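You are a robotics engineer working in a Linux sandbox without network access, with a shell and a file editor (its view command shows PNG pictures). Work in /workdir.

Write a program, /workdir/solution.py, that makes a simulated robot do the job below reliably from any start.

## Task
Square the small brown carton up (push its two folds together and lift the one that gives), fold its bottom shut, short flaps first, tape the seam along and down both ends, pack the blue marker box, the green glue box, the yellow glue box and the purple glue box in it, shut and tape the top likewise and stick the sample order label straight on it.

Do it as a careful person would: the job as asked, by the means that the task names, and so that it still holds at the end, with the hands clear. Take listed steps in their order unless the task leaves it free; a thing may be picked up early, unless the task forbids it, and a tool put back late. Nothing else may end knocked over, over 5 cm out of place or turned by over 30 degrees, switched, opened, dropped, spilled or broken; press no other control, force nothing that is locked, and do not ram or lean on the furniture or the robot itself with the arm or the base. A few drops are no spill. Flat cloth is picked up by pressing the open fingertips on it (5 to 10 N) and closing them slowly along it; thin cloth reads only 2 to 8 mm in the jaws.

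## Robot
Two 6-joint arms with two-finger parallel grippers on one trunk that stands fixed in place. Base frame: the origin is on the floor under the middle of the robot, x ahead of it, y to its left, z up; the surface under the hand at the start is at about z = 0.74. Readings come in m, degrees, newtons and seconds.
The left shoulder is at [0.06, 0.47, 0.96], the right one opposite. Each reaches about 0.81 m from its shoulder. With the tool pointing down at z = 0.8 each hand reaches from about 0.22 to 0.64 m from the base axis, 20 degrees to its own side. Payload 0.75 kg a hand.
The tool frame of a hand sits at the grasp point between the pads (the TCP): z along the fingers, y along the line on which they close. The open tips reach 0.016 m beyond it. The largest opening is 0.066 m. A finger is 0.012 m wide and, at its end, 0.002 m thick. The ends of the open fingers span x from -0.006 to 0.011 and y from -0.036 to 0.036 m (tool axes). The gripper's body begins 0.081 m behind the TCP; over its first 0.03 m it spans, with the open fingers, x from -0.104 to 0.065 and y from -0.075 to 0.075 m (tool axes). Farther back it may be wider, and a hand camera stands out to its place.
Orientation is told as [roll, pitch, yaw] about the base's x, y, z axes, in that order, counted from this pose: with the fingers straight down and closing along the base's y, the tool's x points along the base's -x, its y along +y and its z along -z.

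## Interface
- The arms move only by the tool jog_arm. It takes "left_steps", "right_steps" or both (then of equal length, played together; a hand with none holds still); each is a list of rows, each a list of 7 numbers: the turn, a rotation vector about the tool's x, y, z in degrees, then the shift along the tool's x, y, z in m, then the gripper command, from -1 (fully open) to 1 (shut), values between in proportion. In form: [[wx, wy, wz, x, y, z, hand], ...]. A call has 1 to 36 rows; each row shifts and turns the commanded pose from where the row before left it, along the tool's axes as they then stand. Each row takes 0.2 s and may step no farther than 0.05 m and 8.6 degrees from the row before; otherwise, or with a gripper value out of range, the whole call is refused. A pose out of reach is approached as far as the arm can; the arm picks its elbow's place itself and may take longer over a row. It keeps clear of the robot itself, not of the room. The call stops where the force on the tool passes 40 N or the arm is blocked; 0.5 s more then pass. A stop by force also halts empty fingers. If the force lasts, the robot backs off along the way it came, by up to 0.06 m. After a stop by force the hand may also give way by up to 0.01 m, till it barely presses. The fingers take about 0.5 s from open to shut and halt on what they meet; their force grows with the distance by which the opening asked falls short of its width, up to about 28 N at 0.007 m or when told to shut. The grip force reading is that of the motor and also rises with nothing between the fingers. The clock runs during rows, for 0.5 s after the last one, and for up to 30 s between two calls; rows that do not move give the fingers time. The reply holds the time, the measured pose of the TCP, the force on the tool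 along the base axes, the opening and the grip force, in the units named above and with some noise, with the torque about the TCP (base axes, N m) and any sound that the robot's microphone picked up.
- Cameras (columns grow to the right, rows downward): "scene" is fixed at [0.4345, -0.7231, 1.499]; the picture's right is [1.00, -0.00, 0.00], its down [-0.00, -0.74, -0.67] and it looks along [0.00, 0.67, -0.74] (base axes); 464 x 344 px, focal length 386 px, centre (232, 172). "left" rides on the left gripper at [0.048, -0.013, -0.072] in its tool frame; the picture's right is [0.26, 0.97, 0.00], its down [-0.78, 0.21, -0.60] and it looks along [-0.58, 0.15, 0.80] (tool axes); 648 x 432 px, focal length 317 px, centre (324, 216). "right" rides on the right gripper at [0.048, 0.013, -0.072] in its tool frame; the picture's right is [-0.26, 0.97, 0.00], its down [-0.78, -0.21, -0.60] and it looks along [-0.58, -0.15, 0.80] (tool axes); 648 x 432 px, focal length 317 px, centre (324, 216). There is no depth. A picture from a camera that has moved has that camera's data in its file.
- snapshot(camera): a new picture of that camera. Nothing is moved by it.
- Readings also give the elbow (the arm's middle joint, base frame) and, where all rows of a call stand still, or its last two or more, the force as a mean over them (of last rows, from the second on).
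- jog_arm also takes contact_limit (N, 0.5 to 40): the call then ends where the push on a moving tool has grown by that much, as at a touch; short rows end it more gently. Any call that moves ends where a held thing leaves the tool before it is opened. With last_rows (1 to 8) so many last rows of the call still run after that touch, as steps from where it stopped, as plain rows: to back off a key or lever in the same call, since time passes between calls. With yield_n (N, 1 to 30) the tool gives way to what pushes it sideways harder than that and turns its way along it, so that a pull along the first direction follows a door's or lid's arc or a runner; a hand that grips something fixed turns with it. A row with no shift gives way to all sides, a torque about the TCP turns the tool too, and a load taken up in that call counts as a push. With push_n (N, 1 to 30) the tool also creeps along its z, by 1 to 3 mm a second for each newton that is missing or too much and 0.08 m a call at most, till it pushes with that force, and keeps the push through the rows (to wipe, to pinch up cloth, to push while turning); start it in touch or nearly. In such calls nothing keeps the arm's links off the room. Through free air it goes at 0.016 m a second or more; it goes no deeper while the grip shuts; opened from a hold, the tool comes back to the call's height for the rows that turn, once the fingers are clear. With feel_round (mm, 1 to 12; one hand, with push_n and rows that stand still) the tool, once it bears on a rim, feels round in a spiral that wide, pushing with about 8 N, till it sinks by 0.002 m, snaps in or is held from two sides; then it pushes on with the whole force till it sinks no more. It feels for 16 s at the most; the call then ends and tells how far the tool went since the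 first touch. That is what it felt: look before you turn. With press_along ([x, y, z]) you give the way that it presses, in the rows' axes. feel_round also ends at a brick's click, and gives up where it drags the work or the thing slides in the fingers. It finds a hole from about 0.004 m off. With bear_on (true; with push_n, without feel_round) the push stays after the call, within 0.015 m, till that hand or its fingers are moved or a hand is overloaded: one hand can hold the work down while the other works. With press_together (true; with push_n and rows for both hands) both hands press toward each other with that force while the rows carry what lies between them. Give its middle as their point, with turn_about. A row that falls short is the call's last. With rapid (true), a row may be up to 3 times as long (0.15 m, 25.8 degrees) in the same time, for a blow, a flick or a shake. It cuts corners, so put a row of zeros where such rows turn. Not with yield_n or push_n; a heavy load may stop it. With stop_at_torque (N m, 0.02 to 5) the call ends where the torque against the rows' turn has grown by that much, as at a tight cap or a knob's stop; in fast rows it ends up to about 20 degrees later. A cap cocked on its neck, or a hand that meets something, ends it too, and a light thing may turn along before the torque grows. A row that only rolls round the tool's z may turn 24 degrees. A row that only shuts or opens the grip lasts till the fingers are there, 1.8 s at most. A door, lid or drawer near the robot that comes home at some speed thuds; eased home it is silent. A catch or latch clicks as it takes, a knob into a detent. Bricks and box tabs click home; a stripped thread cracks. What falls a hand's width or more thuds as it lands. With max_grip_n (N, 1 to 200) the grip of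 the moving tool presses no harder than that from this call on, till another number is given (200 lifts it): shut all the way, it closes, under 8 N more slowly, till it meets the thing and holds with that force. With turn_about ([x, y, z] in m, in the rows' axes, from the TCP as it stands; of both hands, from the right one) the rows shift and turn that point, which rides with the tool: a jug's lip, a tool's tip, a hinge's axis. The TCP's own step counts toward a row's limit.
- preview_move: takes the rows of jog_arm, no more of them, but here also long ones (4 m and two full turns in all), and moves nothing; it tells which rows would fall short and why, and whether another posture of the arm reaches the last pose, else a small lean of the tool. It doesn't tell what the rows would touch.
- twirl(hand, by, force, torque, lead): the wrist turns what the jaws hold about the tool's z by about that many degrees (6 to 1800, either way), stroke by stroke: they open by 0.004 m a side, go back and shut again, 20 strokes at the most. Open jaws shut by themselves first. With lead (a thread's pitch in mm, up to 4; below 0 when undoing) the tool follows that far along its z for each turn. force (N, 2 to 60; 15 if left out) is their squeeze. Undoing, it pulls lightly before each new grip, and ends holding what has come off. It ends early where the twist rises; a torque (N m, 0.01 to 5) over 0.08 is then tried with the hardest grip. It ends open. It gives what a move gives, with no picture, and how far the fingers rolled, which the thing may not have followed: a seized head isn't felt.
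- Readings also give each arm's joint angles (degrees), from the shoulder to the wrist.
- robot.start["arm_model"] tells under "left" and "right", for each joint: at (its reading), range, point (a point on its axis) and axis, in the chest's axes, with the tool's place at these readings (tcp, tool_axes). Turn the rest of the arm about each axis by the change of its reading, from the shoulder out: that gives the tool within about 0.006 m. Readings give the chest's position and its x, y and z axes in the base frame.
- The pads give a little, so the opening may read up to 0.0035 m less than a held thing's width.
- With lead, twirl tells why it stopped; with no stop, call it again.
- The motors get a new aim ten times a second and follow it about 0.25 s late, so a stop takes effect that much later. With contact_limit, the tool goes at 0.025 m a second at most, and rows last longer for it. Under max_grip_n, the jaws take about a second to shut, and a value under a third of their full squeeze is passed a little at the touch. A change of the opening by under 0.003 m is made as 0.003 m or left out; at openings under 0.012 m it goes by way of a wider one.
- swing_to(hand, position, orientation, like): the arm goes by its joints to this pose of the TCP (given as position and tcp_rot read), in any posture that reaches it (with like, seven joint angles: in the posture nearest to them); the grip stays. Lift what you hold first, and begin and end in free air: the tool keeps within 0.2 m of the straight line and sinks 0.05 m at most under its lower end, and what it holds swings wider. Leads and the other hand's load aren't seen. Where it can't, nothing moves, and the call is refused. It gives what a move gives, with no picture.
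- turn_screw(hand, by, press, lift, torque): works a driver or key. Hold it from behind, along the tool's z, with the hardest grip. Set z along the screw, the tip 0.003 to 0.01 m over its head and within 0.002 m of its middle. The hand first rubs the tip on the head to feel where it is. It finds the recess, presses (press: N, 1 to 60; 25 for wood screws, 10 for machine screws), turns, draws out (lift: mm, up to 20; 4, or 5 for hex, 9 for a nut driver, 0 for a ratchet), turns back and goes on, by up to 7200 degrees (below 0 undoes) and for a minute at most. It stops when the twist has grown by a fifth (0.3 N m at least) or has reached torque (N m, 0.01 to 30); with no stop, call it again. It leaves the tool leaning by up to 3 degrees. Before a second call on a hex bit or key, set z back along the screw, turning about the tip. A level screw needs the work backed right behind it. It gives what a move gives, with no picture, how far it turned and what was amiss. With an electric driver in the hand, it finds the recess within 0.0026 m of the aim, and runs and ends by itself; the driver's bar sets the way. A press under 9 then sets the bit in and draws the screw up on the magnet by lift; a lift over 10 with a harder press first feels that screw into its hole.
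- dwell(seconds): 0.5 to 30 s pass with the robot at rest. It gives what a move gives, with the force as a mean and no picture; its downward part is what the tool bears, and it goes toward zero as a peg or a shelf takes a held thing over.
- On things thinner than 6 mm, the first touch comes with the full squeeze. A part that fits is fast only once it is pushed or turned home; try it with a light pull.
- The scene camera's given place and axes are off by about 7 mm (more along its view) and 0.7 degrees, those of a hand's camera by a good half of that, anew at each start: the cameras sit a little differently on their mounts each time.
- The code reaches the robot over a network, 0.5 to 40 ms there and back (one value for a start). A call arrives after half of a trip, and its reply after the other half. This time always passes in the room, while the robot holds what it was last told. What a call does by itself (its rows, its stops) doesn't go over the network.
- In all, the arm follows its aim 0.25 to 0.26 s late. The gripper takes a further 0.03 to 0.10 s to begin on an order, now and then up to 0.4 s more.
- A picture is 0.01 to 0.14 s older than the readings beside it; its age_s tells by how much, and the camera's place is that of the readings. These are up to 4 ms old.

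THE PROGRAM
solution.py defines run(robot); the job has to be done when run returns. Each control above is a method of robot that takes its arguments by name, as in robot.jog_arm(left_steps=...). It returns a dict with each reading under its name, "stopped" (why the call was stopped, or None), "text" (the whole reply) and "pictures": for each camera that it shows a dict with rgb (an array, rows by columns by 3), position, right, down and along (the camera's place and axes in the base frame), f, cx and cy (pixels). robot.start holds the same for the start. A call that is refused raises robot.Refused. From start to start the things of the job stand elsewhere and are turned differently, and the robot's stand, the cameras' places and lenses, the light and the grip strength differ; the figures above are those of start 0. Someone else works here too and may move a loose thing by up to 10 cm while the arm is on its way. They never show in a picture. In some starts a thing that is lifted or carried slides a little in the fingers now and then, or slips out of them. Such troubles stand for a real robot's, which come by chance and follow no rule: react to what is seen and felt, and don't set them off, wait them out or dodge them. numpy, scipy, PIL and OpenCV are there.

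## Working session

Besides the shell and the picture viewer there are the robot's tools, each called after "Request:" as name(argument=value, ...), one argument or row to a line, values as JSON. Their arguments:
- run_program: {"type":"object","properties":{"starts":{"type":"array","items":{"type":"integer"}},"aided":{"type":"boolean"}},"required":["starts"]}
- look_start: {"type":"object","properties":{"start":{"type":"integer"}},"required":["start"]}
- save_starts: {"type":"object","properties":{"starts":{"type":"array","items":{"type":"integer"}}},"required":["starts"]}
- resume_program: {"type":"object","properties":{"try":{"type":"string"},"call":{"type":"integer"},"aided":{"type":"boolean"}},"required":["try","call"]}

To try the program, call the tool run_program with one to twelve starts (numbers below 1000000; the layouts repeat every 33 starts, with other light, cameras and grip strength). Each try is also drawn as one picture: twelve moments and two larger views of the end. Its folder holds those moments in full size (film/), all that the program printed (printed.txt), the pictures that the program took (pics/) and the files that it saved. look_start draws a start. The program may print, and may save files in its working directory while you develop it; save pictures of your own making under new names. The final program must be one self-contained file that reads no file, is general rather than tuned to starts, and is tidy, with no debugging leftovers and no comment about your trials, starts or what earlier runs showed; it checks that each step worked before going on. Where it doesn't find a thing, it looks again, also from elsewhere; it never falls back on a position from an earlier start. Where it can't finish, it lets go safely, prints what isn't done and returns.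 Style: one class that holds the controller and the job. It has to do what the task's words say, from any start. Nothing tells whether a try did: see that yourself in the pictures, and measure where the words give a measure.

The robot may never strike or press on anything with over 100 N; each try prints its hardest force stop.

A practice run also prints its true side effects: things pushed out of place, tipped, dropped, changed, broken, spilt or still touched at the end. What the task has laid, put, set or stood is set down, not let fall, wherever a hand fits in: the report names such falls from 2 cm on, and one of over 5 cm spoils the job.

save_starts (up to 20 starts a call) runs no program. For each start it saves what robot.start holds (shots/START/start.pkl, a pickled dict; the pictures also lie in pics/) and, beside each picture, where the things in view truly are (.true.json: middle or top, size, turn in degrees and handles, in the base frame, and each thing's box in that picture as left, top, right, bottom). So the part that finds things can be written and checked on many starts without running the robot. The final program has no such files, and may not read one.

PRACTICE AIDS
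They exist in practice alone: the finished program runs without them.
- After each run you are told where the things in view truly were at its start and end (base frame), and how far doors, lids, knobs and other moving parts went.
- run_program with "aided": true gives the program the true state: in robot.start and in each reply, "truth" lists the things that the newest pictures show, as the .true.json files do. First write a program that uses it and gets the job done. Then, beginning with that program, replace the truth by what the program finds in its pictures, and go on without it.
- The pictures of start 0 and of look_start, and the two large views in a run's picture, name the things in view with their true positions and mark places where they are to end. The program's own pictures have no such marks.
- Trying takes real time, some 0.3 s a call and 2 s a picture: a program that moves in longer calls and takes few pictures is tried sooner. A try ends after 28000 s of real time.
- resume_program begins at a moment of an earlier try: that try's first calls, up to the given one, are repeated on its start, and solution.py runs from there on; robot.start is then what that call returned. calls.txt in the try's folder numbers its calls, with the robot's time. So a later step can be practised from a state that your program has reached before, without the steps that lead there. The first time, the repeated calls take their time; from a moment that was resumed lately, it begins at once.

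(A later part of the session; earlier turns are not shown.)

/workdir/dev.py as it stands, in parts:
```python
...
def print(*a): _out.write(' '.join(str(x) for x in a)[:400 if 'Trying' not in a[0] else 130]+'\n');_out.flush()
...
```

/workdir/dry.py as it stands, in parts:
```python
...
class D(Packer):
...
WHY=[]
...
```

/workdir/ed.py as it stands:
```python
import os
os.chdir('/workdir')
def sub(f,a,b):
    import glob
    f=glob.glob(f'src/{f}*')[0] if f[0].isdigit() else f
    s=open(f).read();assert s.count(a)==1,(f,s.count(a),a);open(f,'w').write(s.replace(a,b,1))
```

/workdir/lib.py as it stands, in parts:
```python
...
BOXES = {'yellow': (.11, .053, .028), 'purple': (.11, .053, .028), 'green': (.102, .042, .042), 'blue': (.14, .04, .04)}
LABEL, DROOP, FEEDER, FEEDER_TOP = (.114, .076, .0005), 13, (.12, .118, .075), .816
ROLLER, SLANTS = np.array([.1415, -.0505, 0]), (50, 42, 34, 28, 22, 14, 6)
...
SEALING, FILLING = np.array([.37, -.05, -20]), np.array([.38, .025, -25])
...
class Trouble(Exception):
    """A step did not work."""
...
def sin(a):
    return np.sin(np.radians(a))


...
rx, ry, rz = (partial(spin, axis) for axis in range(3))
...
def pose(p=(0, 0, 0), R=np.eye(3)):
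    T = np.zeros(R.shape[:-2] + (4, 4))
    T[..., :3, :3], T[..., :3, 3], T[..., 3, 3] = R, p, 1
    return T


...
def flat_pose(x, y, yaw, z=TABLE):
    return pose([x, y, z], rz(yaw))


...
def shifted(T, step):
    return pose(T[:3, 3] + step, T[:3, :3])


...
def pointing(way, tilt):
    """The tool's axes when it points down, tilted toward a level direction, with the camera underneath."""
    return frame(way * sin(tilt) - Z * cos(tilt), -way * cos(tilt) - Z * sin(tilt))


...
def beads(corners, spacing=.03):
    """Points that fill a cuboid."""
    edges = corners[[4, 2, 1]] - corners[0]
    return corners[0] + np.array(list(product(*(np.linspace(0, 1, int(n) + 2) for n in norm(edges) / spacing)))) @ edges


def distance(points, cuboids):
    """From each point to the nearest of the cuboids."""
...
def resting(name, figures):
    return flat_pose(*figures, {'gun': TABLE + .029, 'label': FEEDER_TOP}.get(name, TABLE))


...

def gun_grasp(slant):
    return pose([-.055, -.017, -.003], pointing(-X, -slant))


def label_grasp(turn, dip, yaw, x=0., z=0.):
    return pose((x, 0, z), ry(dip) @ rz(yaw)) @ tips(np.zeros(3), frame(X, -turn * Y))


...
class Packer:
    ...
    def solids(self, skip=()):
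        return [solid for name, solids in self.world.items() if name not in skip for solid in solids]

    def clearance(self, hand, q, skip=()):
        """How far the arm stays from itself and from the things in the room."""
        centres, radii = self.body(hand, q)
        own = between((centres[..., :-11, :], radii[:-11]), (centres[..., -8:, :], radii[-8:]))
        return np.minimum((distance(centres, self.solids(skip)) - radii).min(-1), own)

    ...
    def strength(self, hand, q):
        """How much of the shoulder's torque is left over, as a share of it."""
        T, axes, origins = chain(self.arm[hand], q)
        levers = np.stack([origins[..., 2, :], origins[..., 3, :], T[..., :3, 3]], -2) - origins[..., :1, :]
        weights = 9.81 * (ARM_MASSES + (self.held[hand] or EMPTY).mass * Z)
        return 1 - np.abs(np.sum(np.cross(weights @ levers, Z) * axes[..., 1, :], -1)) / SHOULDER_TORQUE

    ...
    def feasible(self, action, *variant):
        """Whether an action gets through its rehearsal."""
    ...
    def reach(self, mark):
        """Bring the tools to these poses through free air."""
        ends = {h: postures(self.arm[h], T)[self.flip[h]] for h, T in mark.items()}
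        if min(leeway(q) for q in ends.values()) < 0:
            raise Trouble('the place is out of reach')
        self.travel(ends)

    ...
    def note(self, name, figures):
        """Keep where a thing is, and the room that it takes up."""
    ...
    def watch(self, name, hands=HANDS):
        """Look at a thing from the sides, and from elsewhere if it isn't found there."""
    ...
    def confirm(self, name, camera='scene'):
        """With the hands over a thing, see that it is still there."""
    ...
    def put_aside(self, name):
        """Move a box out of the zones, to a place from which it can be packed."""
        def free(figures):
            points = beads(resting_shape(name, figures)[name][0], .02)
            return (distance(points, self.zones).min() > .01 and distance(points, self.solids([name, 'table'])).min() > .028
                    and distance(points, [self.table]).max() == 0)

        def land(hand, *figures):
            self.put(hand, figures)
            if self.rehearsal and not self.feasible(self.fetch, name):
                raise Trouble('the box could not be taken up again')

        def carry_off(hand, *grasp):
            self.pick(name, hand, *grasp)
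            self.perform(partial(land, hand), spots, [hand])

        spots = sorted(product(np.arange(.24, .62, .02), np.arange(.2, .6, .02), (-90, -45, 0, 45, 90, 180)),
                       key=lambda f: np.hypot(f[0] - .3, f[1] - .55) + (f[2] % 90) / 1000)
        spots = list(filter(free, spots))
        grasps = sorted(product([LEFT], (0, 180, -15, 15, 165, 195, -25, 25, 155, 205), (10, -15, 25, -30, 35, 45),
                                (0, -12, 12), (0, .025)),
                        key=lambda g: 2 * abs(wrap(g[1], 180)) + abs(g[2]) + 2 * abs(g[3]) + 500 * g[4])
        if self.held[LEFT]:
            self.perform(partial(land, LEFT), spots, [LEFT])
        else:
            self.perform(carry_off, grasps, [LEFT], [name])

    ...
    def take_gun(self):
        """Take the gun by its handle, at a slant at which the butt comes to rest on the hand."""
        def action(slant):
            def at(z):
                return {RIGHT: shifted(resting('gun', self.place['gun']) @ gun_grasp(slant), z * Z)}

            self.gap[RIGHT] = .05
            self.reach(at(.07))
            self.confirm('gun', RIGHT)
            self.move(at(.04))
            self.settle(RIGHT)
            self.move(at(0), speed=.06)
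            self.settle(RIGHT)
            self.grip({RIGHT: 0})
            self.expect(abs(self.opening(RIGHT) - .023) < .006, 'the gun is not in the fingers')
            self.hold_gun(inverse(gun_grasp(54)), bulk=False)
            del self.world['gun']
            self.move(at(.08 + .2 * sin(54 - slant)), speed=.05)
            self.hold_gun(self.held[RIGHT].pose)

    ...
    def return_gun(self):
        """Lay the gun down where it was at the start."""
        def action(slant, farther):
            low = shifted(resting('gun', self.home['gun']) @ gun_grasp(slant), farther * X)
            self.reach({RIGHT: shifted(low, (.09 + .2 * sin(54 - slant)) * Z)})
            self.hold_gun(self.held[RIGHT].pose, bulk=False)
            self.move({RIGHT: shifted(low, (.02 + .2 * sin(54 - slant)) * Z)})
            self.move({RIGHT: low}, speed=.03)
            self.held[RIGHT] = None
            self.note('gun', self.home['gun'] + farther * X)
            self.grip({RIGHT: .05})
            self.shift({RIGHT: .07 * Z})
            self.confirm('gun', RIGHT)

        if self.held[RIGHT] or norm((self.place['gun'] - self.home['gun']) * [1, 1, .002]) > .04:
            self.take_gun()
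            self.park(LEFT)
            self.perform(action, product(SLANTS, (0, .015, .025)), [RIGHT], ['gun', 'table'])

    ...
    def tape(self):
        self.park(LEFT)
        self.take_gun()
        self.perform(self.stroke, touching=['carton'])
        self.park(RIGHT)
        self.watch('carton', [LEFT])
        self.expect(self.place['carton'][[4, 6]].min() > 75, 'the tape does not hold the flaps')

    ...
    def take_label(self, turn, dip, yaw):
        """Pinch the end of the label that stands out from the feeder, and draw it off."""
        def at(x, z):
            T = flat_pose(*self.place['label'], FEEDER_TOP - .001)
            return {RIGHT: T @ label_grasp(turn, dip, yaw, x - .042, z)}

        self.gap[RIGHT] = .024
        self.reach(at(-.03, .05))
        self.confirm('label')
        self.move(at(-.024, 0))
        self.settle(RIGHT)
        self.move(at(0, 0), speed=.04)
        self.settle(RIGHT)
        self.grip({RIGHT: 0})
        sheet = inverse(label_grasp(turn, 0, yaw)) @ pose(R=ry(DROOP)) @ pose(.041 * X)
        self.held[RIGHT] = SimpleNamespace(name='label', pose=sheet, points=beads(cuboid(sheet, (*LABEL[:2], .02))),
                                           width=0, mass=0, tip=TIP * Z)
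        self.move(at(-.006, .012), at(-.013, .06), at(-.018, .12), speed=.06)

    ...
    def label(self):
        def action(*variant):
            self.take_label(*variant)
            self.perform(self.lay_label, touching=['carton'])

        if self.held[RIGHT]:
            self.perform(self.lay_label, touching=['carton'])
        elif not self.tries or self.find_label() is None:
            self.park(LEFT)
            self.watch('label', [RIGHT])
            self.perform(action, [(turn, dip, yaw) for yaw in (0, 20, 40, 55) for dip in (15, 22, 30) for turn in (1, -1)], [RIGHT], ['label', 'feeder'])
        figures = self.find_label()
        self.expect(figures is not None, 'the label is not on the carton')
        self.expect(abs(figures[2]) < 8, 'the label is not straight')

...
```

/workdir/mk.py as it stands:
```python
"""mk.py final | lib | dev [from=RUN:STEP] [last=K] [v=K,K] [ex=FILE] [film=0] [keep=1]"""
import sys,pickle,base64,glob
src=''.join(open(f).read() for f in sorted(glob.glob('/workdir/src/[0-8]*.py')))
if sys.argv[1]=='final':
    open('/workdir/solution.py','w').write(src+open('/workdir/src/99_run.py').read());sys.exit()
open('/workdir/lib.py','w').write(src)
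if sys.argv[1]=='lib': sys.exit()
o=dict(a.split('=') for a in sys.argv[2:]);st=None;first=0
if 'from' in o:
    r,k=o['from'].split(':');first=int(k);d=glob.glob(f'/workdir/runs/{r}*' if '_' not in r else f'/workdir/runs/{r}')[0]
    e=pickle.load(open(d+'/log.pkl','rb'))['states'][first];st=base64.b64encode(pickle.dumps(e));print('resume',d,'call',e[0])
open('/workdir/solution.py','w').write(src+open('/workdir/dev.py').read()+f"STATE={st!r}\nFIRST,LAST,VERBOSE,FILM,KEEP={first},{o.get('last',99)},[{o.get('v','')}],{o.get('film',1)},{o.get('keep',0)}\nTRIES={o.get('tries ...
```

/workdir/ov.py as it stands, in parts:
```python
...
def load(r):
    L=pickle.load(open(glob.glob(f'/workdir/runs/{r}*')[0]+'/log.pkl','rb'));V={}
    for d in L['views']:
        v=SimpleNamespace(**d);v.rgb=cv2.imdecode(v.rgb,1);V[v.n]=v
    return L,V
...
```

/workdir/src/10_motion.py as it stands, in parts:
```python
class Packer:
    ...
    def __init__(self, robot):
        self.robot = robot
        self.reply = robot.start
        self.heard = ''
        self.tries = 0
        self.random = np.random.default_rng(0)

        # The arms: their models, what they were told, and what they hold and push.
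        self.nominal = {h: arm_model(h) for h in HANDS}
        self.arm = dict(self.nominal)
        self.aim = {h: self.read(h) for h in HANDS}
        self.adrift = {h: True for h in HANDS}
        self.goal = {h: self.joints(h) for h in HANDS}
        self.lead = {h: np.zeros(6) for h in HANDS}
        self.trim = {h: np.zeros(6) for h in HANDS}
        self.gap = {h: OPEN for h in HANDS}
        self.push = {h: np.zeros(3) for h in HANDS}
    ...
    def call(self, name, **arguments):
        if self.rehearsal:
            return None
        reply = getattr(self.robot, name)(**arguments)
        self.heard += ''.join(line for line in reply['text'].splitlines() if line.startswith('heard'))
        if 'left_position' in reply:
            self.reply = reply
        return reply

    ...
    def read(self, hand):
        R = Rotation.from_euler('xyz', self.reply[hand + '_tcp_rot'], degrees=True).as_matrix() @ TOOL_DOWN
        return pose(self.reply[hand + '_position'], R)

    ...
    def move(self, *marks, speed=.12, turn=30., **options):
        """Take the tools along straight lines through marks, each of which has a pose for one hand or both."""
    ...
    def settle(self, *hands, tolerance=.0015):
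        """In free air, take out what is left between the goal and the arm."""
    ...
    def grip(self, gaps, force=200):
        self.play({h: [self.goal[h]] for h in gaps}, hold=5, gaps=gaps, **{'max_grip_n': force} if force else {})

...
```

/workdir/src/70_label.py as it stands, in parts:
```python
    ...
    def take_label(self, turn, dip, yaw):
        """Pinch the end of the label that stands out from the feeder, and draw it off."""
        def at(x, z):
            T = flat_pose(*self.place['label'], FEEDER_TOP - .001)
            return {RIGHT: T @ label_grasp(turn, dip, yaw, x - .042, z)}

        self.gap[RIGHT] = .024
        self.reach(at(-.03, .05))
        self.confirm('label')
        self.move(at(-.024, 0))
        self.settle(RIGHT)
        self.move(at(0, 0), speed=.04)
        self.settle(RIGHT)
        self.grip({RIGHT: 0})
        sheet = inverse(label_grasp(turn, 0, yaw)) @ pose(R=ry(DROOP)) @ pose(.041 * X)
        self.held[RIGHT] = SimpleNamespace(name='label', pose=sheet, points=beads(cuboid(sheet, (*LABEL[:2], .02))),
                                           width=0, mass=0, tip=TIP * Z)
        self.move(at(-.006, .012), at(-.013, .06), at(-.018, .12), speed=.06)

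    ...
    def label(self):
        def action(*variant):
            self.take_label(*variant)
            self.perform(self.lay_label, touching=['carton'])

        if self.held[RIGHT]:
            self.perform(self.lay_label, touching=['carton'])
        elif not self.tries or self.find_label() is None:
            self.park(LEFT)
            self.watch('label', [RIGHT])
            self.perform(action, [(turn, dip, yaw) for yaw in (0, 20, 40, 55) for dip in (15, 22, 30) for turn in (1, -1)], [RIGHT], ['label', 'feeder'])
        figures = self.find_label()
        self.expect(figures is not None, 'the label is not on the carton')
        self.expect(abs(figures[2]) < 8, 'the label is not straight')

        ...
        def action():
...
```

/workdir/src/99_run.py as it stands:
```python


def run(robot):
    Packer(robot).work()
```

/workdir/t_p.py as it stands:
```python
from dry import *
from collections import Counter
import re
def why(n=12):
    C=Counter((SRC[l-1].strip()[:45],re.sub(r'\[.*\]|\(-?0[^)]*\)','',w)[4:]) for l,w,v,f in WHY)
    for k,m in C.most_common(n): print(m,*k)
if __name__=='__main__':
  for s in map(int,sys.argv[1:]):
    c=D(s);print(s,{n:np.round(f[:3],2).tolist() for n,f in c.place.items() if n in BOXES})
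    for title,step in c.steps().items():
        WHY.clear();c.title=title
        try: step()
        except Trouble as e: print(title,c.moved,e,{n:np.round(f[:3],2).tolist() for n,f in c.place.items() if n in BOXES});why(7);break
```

```bash
cd /workdir && python3 - <<'E'
from ed import *
sub('70',"return {RIGHT: T @ label_grasp(turn, dip, yaw, x - .042, z)}","return {RIGHT: T @ label_grasp(turn, dip, yaw, x - out, z)}")
sub('70',"        self.gap[RIGHT] = .024\n","        out, self.gap[RIGHT] = .042 + yaw / 15000, .024\n")
sub('70',"@ pose(R=ry(DROOP)) @ pose(.041 * X)\n","@ pose(R=ry(DROOP)) @ pose((out - .001) * X)\n")
sub('70',"[(turn, dip, yaw) for yaw in (0, 20, 40, 55) for dip in (15, 22, 30) for turn in (1, -1)], [RIGHT], ['label', 'feeder'])","[(turn, dip, yaw) for yaw in (0, 20, 40, 55, 70, 80) for dip in (15, 22, 30) for turn in (1, -1)],\n                         [RIGHT], ['label', 'feeder'])")
sub('40',"self.solids([name, 'table'])).min() > .028","self.solids([name, 'table'])).min() > .022")
sub('40',"np.arange(.24, .62, .02), np.arange(.2, .6, .02)","np.arange(.22, .68, .02), np.arange(.16, .66, .02)")
E
python3 mk.py lib; cat > t_k.py <<'E'
from t_p import *
def at(s,stance,flaps,fn,f=SEALING):
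    c=D(s);c.world={k:v for k,v in c.world.items() if k not in BOXES};c.stance=stance;c.note('carton',[*f,90,*flaps,*flaps]);WHY.clear();c.title=''
    try: fn(c);print(s,'ok')
    except Trouble as e:
        print(s,e,[f.line[:50] for f in traceback.extract_tb(e.__traceback__)][-4:]);why(6);return c
if __name__=='__main__':
    at(7,'upended',(52,100),D.tape)
    for s in 5,15,20,28:
        c=at(s,'upright',(90,100),D.label)
        if c: print(c.goal,c.clearance(RIGHT,c.goal[RIGHT]),c.strength(RIGHT,c.goal[RIGHT]))
E
python3 t_k.py
```

```text
7 the arms cannot get at it ["try: fn(c);print(s,'ok')", 'self.take_gun()', "self.perform(action, product(SLANTS), [RIGHT], ['g", "raise Trouble('the arms cannot get at it')"]
14 self.reach(at(.07)) place is out of reach
5 there is no free way for the arms ['return action(*variant)', 'self.reach(at(38, 25, .04))', 'self.travel(ends)', "raise Trouble('there is no free way for the arms')"]
16 self.reach(at(-.03, .05)) right arm would touch something {'stand': }
14 self.move(at(-.024, 0)) right arm would touch something {'stand': }
2 self.move(at(-.024, 0)) right arm cannot follow its way
{'left': array([ 13., -13.,  90.,   0.,  88.,  13.]), 'right': array([ 14.79, -18.45, 163.43, 129.12,  40.82, 139.18])} 0.04278196131820611 0.8256003003091458
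15 ok
20 the arms cannot get at it ["try: fn(c);print(s,'ok')", 'self.perform(action, [(turn, dip, yaw) for yaw in ', "raise Trouble('the arms cannot get at it')"]
36 self.reach(at(-.03, .05)) right arm would touch something {'stand': }
20 self.move(at(-.024, 0)) right arm would touch something {'stand': }
6 self.move(at(-.024, 0)) right arm would touch something {'stand': , 'gun': }
4 self.move(at(-.024, 0)) right arm would touch something {'gun': }
2 self.move(at(-.024, 0)) right arm cannot follow its way
2 self.move(at(-.024, 0)) right arm would touch something {'table': , 'stand': }
{'left': array([ 13., -13.,  90.,   0.,  88.,  13.]), 'right': array([ -9.35, -19.49, 106.06,  19.13,  96.63, -80.83])} 0.043188048574882565 0.7448193451634765
28 the arms cannot get at it ["try: fn(c);print(s,'ok')", 'self.perform(action, [(turn, dip, yaw) for yaw in ', "raise Trouble('the arms cannot get at it')"]
36 self.reach(at(-.03, .05)) right arm would touch something {'stand': }
28 self.move(at(-.024, 0)) right arm would touch something {'stand': }
4 self.move(at(-.024, 0)) right arm would touch something {'table': , 'stand': }
2 self.reach(at(-.03, .05)) right arm would come to its limits 
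2 self.reach(at(-.03, .05)) place is out of reach
{'left': array([ 13., -13.,  90.,   0.,  88.,  13.]), 'right': array([-57.04, -19.02, 124.62,  51.74,  98.19,  84.16])} 0.04055405407262977 0.7685365063589757
```

```bash
cd /workdir && python3 - <<'E'
import pickle
s=pickle.load(open('shots/26/start.pkl','rb'));print([j['range'] for j in s['arm_model']['right']['joints']] if 'joints' in s['arm_model']['right'] else str(s['arm_model']['right'])[:600])
from t_k import *
for s in 20,28:
    c=at(s,'upright',(90,100),D.label) if 0 else D(s)
    c.world={k:v for k,v in c.world.items() if k not in BOXES};c.stance='upright';c.note('carton',[*SEALING,90,90,100,90,100])
    for yaw in 40,55,70,80:
        o=f'{s} {yaw}:'
        for dip in 15,30:
            for turn in 1,-1:
              best=None
              for fl in 0,1:
                WHY.clear();c.flip={RIGHT:fl};c.touching=['label','feeder']
                ok=c.feasible(c.take_label,turn,dip,yaw);w='OK' if ok else WHY[-1][1].replace('the right arm ','').replace('would touch something','').replace("'",'')[-34:]
                if best is None or 'reach' in best or ok: best=w
              o+=f' |{dip},{turn} '+best
        print(o)
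E
```

```text
{'at': [53.27, 23.64, 0.0, 62.3, 0.05, 94.81, 53.19], 'range': [[-175.0, 175.0], [-104.0, 70.0], [0.0, 0.0], [2.0, 178.0], [-175.0, 175.0], [-105.0, 126.0], [-175.0, 175.0]], 'point': [[0.06, -0.47, -0.0481], [0.06, -0.47, 0.0], [0.06, -0.47, 0.0], [0.1646, -0.3299, 0.2509], [0.2839, -0.17, 0.2651], [0.3435, -0.09, 0.2722], [0.3426, -0.0911, 0.1675]], 'axis': [[0.0, 0.0, 1.0], [-0.8015, 0.598, 0.0], [0.0, 0.0, 0.0], [-0.8015, 0.598, 0.0], [0.5965, 0.7995, 0.0709], [-0.8015, 0.5979, 0.0009], [-0.0085, -0.0099, -0.9999]], 'slides': [False, False, False, False, False, False, False], 'tcp': [0.341
20 40: |15,1  {stand: (-0.014, -16)} |15,-1  {stand: (-0.014, -19)} |30,1  {stand: (-0.004, -16)} |30,-1  {stand: (-0.004, -19)}
20 55: |15,1  {stand: (-0.032, -10)} |15,-1  {stand: (-0.032, -10)} |30,1  {stand: (-0.002, -16)} |30,-1  {stand: (-0.002, -19)}
20 70: |15,1  {stand: (-0.023, -12)} |15,-1 d: (-0.01, -9), gun: (-0.01, -12)} |30,1  {stand: (0.001, -9)} |30,-1 : (0.001, -9), gun: (-0.017, -12)}
20 80: |15,1 0.001, -16), stand: (-0.028, -12)} |15,-1  (0.001, -19), gun: (-0.017, -12)} |30,1  {stand: (-0.0, -12)} |30,-1  {gun: (-0.031, -12)}
28 40: |15,1  {stand: (-0.014, -16)} |15,-1  {stand: (-0.014, -19)} |30,1  {stand: (-0.004, -16)} |30,-1  {stand: (-0.004, -19)}
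28 55: |15,1  {stand: (-0.0, -16)} |15,-1  {stand: (-0.0, -19)} |30,1  {stand: (-0.006, -16)} |30,-1  {stand: (-0.006, -19)}
28 70: |15,1  {stand: (-0.037, -9)} |15,-1  {stand: (-0.037, -9)} |30,1  {stand: (-0.02, -9)} |30,-1  {stand: (-0.02, -9)}
28 80: |15,1 0.001, -16), stand: (-0.029, -12)} |15,-1 (0.001, -19), stand: (-0.008, -9)} |30,1  {stand: (-0.003, -12)} |30,-1  {stand: (-0.002, -9)}
```

```bash
cd /workdir && python3 - <<'E'
from ed import *
s=open('src/70_label.py').read()
a=s.index("        def at(x, z):");b=s.index("        self.grip({RIGHT: 0})")
s=s[:a]+'''        def at(back, x=0., z=0.):
            T = flat_pose(*self.place['label'], FEEDER_TOP - .001)
            return {RIGHT: T @ label_grasp(turn, dip, yaw, x - .042, z) @ pose(-back * Z)}

        clear, self.gap[RIGHT] = .025 + .025 * sin(yaw), .016 + .03 * sin(dip)
        self.reach(at(clear, -.004, .045))
        self.confirm('label')
        self.move(at(clear))
        self.settle(RIGHT)
        self.move(at(0), speed=.04)
        self.settle(RIGHT)
'''+s[b:]
open('src/70_label.py','w').write(s)
sub('70',"pose((out - .001) * X)","pose(.041 * X)")
sub('70',"self.move(at(-.006, .012), at(-.013, .06), at(-.018, .12), speed=.06)","self.move(at(0, -.006, .012), at(0, -.013, .06), at(0, -.018, .12), speed=.06)")
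sub('70',"""[(turn, dip, yaw) for yaw in (0, 20, 40, 55, 70, 80) for dip in (15, 22, 30) for turn in (1, -1)],
                         [RIGHT], ['label', 'feeder'])""","""grasps, [RIGHT], ['label', 'feeder'])""")
sub('70',"""            self.watch('label', [RIGHT])
""","""            self.watch('label', [RIGHT])
            grasps = sorted(product((1, -1), (15, 22, 30, 38, 45), (0, 20, 40, 55)), key=lambda g: 2 * g[1] + g[2])
""")
sub('60','''        def action(slant):
            def at(z):
                return {RIGHT: shifted(resting('gun', self.place['gun']) @ gun_grasp(slant), z * Z)}
''','''        def action(slant, turn):
            def at(z):
                return {RIGHT: shifted(resting('gun', self.place['gun']) @ gun_grasp(slant, turn), z * Z)}
''')
sub('60',"product(SLANTS), [RIGHT]","product(SLANTS, (0, 9, -9)), [RIGHT]")
sub('06','''def gun_grasp(slant):
    return pose([-.055, -.017, -.003], pointing(-X, -slant))''','''def gun_grasp(slant, turn=0.):
    return pose([-.055, -.017, -.003], rz(turn) @ pointing(-X, -slant))''')
sub('60','''        def action(slant, farther):
            low = shifted(resting('gun', self.home['gun']) @ gun_grasp(slant), farther * X)
''','''        def action(slant, farther, turn):
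            figures = self.home['gun'] + (farther, 0, turn)
            low = resting('gun', figures) @ gun_grasp(slant)
''')
sub('60',"            self.note('gun', self.home['gun'] + farther * X)\n","""            self.note('gun', figures)
            if self.rehearsal and (farther or turn) and self.nearness('gun', ['table']) < .004:
                raise Trouble('the gun would touch something')
""")
sub('60',"product(SLANTS, (0, .015, .025))","product(SLANTS, (0, .015, .025), (0, 9, -9))")
sub('60',"* [1, 1, .002]) > .04:","* [1, 1, .002]) > .042:")
sub('50','''        if self.rehearsal:
            points = np.vstack([beads(part) for part in self.world['carton']])
            if distance(points, self.solids(('carton', 'table') + ('stand',) * (stance == 'flat'))).min() < .004 + .006 * self.wary:
                raise Trouble('the carton would touch something')
''','''        if self.rehearsal and self.nearness('carton', ['table'] + ['stand'] * (stance == 'flat')) < .004 + .006 * self.wary:
            raise Trouble('the carton would touch something')
''')
sub('20','''    def clearance(self, hand, q, skip=()):''','''    def nearness(self, name, skip):
        """How far a thing stays from the others."""
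        return distance(np.vstack([beads(part) for part in self.world[name]]), self.solids([name, *skip])).min()

    def clearance(self, hand, q, skip=()):''')
E
python3 mk.py lib; python3 - <<'E'
from t_k import *
def lab(c):
    P=c.perform
    def perform(a,v=((),),*k,**kw):
        def told(*x):
            if not c.rehearsal: print('  ',a.__name__,x,c.flip)
            return a(*x)
        return P(told,v,*k,**kw)
    c.perform=perform;c.label()
at(7,'upended',(52,100),lambda c:(c.tape(),c.return_gun()))
for s in 5,15,20,28,2: at(s,'upright',(90,100),lab)
E
```

```text
7 ok
   action (1, 22, 40) {'right': 0}
   lay_label () {'right': 0, 'left': 0}
5 there is no free way for the arms ['', 'self.reach(at(38, 25, .04))', 'self.travel(ends)', "raise Trouble('there is no free way for the arms')"]
16 self.reach(at(clear, -.004, .045)) right arm would touch something {'stand': }
12 self.move(at(clear)) right arm would touch something {'stand': }
4 self.move(at(0, -.006, .012), at(0, -.013, .0 right arm would touch something {'table': }
   action (1, 15, 0) {'right': 0}
   lay_label () {'right': 0, 'left': 0}
15 ok
20 the arms cannot get at it ['', "self.perform(action, grasps, [RIGHT], ['label', 'f", '', "raise Trouble('the arms cannot get at it')"]
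32 self.move(at(clear)) right arm would touch something {'stand': }
22 self.reach(at(clear, -.004, .045)) right arm would touch something {'stand': }
16 self.move(at(0, -.006, .012), at(0, -.013, .0 right arm would touch something {'table': }
16 self.shift({RIGHT: self.rim()[:3, :3] @ (-.02 right arm would touch something {'stand': }
2 self.reach(at(clear, -.004, .045)) right arm would come to its limits 
2 self.move(at(clear)) right arm would come to its limits 
28 the arms cannot get at it ['', "self.perform(action, grasps, [RIGHT], ['label', 'f", '', "raise Trouble('the arms cannot get at it')"]
32 self.move(at(clear)) right arm would touch something {'stand': }
28 self.reach(at(clear, -.004, .045)) right arm would touch something {'stand': }
8 self.reach(at(clear, -.004, .045)) place is out of reach
8 self.move(at(0, -.006, .012), at(0, -.013, .0 right arm would touch something {'table': }
4 self.reach(at(clear, -.004, .045)) right arm would come to its limits 
2 the arms cannot get at it ['', "self.perform(action, grasps, [RIGHT], ['label', 'f", '', "raise Trouble('the arms cannot get at it')"]
32 self.move(at(clear)) right arm would touch something {'stand': }
20 self.move(at(0, -.006, .012), at(0, -.013, .0 right arm would touch something {'table': }
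18 self.reach(at(clear, -.004, .045)) right arm would touch something {'stand': }
16 self.shift({RIGHT: self.rim()[:3, :3] @ (-.02 right arm would touch something {'stand': }
6 self.reach(at(clear, -.004, .045)) place is out of reach
```

```bash
cd /workdir && ls && wc -l src/*.py
```

```text
an1.py
an2.py
an3.py
an4.py
an5.py
an6.py
an7.py
an8.py
an9.py
b.sh
ba.py
crop.py
ctl0.py
dev.py
dry.py
ed.py
ex
film.py
go.sh
kin.py
layouts.pkl
lib.py
lst.py
mk.py
mont.py
o.sh
old
ov.py
pics
runs
sh.sh
shots
solution.py
src
start0
sv.py
svl.py
t_b.py
t_c4.py
t_c5.py
t_c6.py
t_cal.py
t_cal2.py
t_cal3.py
t_col.py
t_design.py
t_f.py
t_g.py
t_g2.py
t_g3.py
t_k.py
t_l.py
t_m.py
t_p.py
t_q.py
t_r.py
t_s.py
t_v.py
t_w.py
t_x.py
t_y.py
t_z.py
top.py
v
vt.py
   70 src/00_head.py
  167 src/05_math.py
  114 src/06_solid.py
   68 src/07_calibration.py
  156 src/08_vision.py
  188 src/10_motion.py
  135 src/20_plan.py
  150 src/30_see.py
  152 src/40_boxes.py
  277 src/50_carton.py
  111 src/60_tape.py
   95 src/70_label.py
   76 src/80_job.py
    4 src/99_run.py
 1763 total
```

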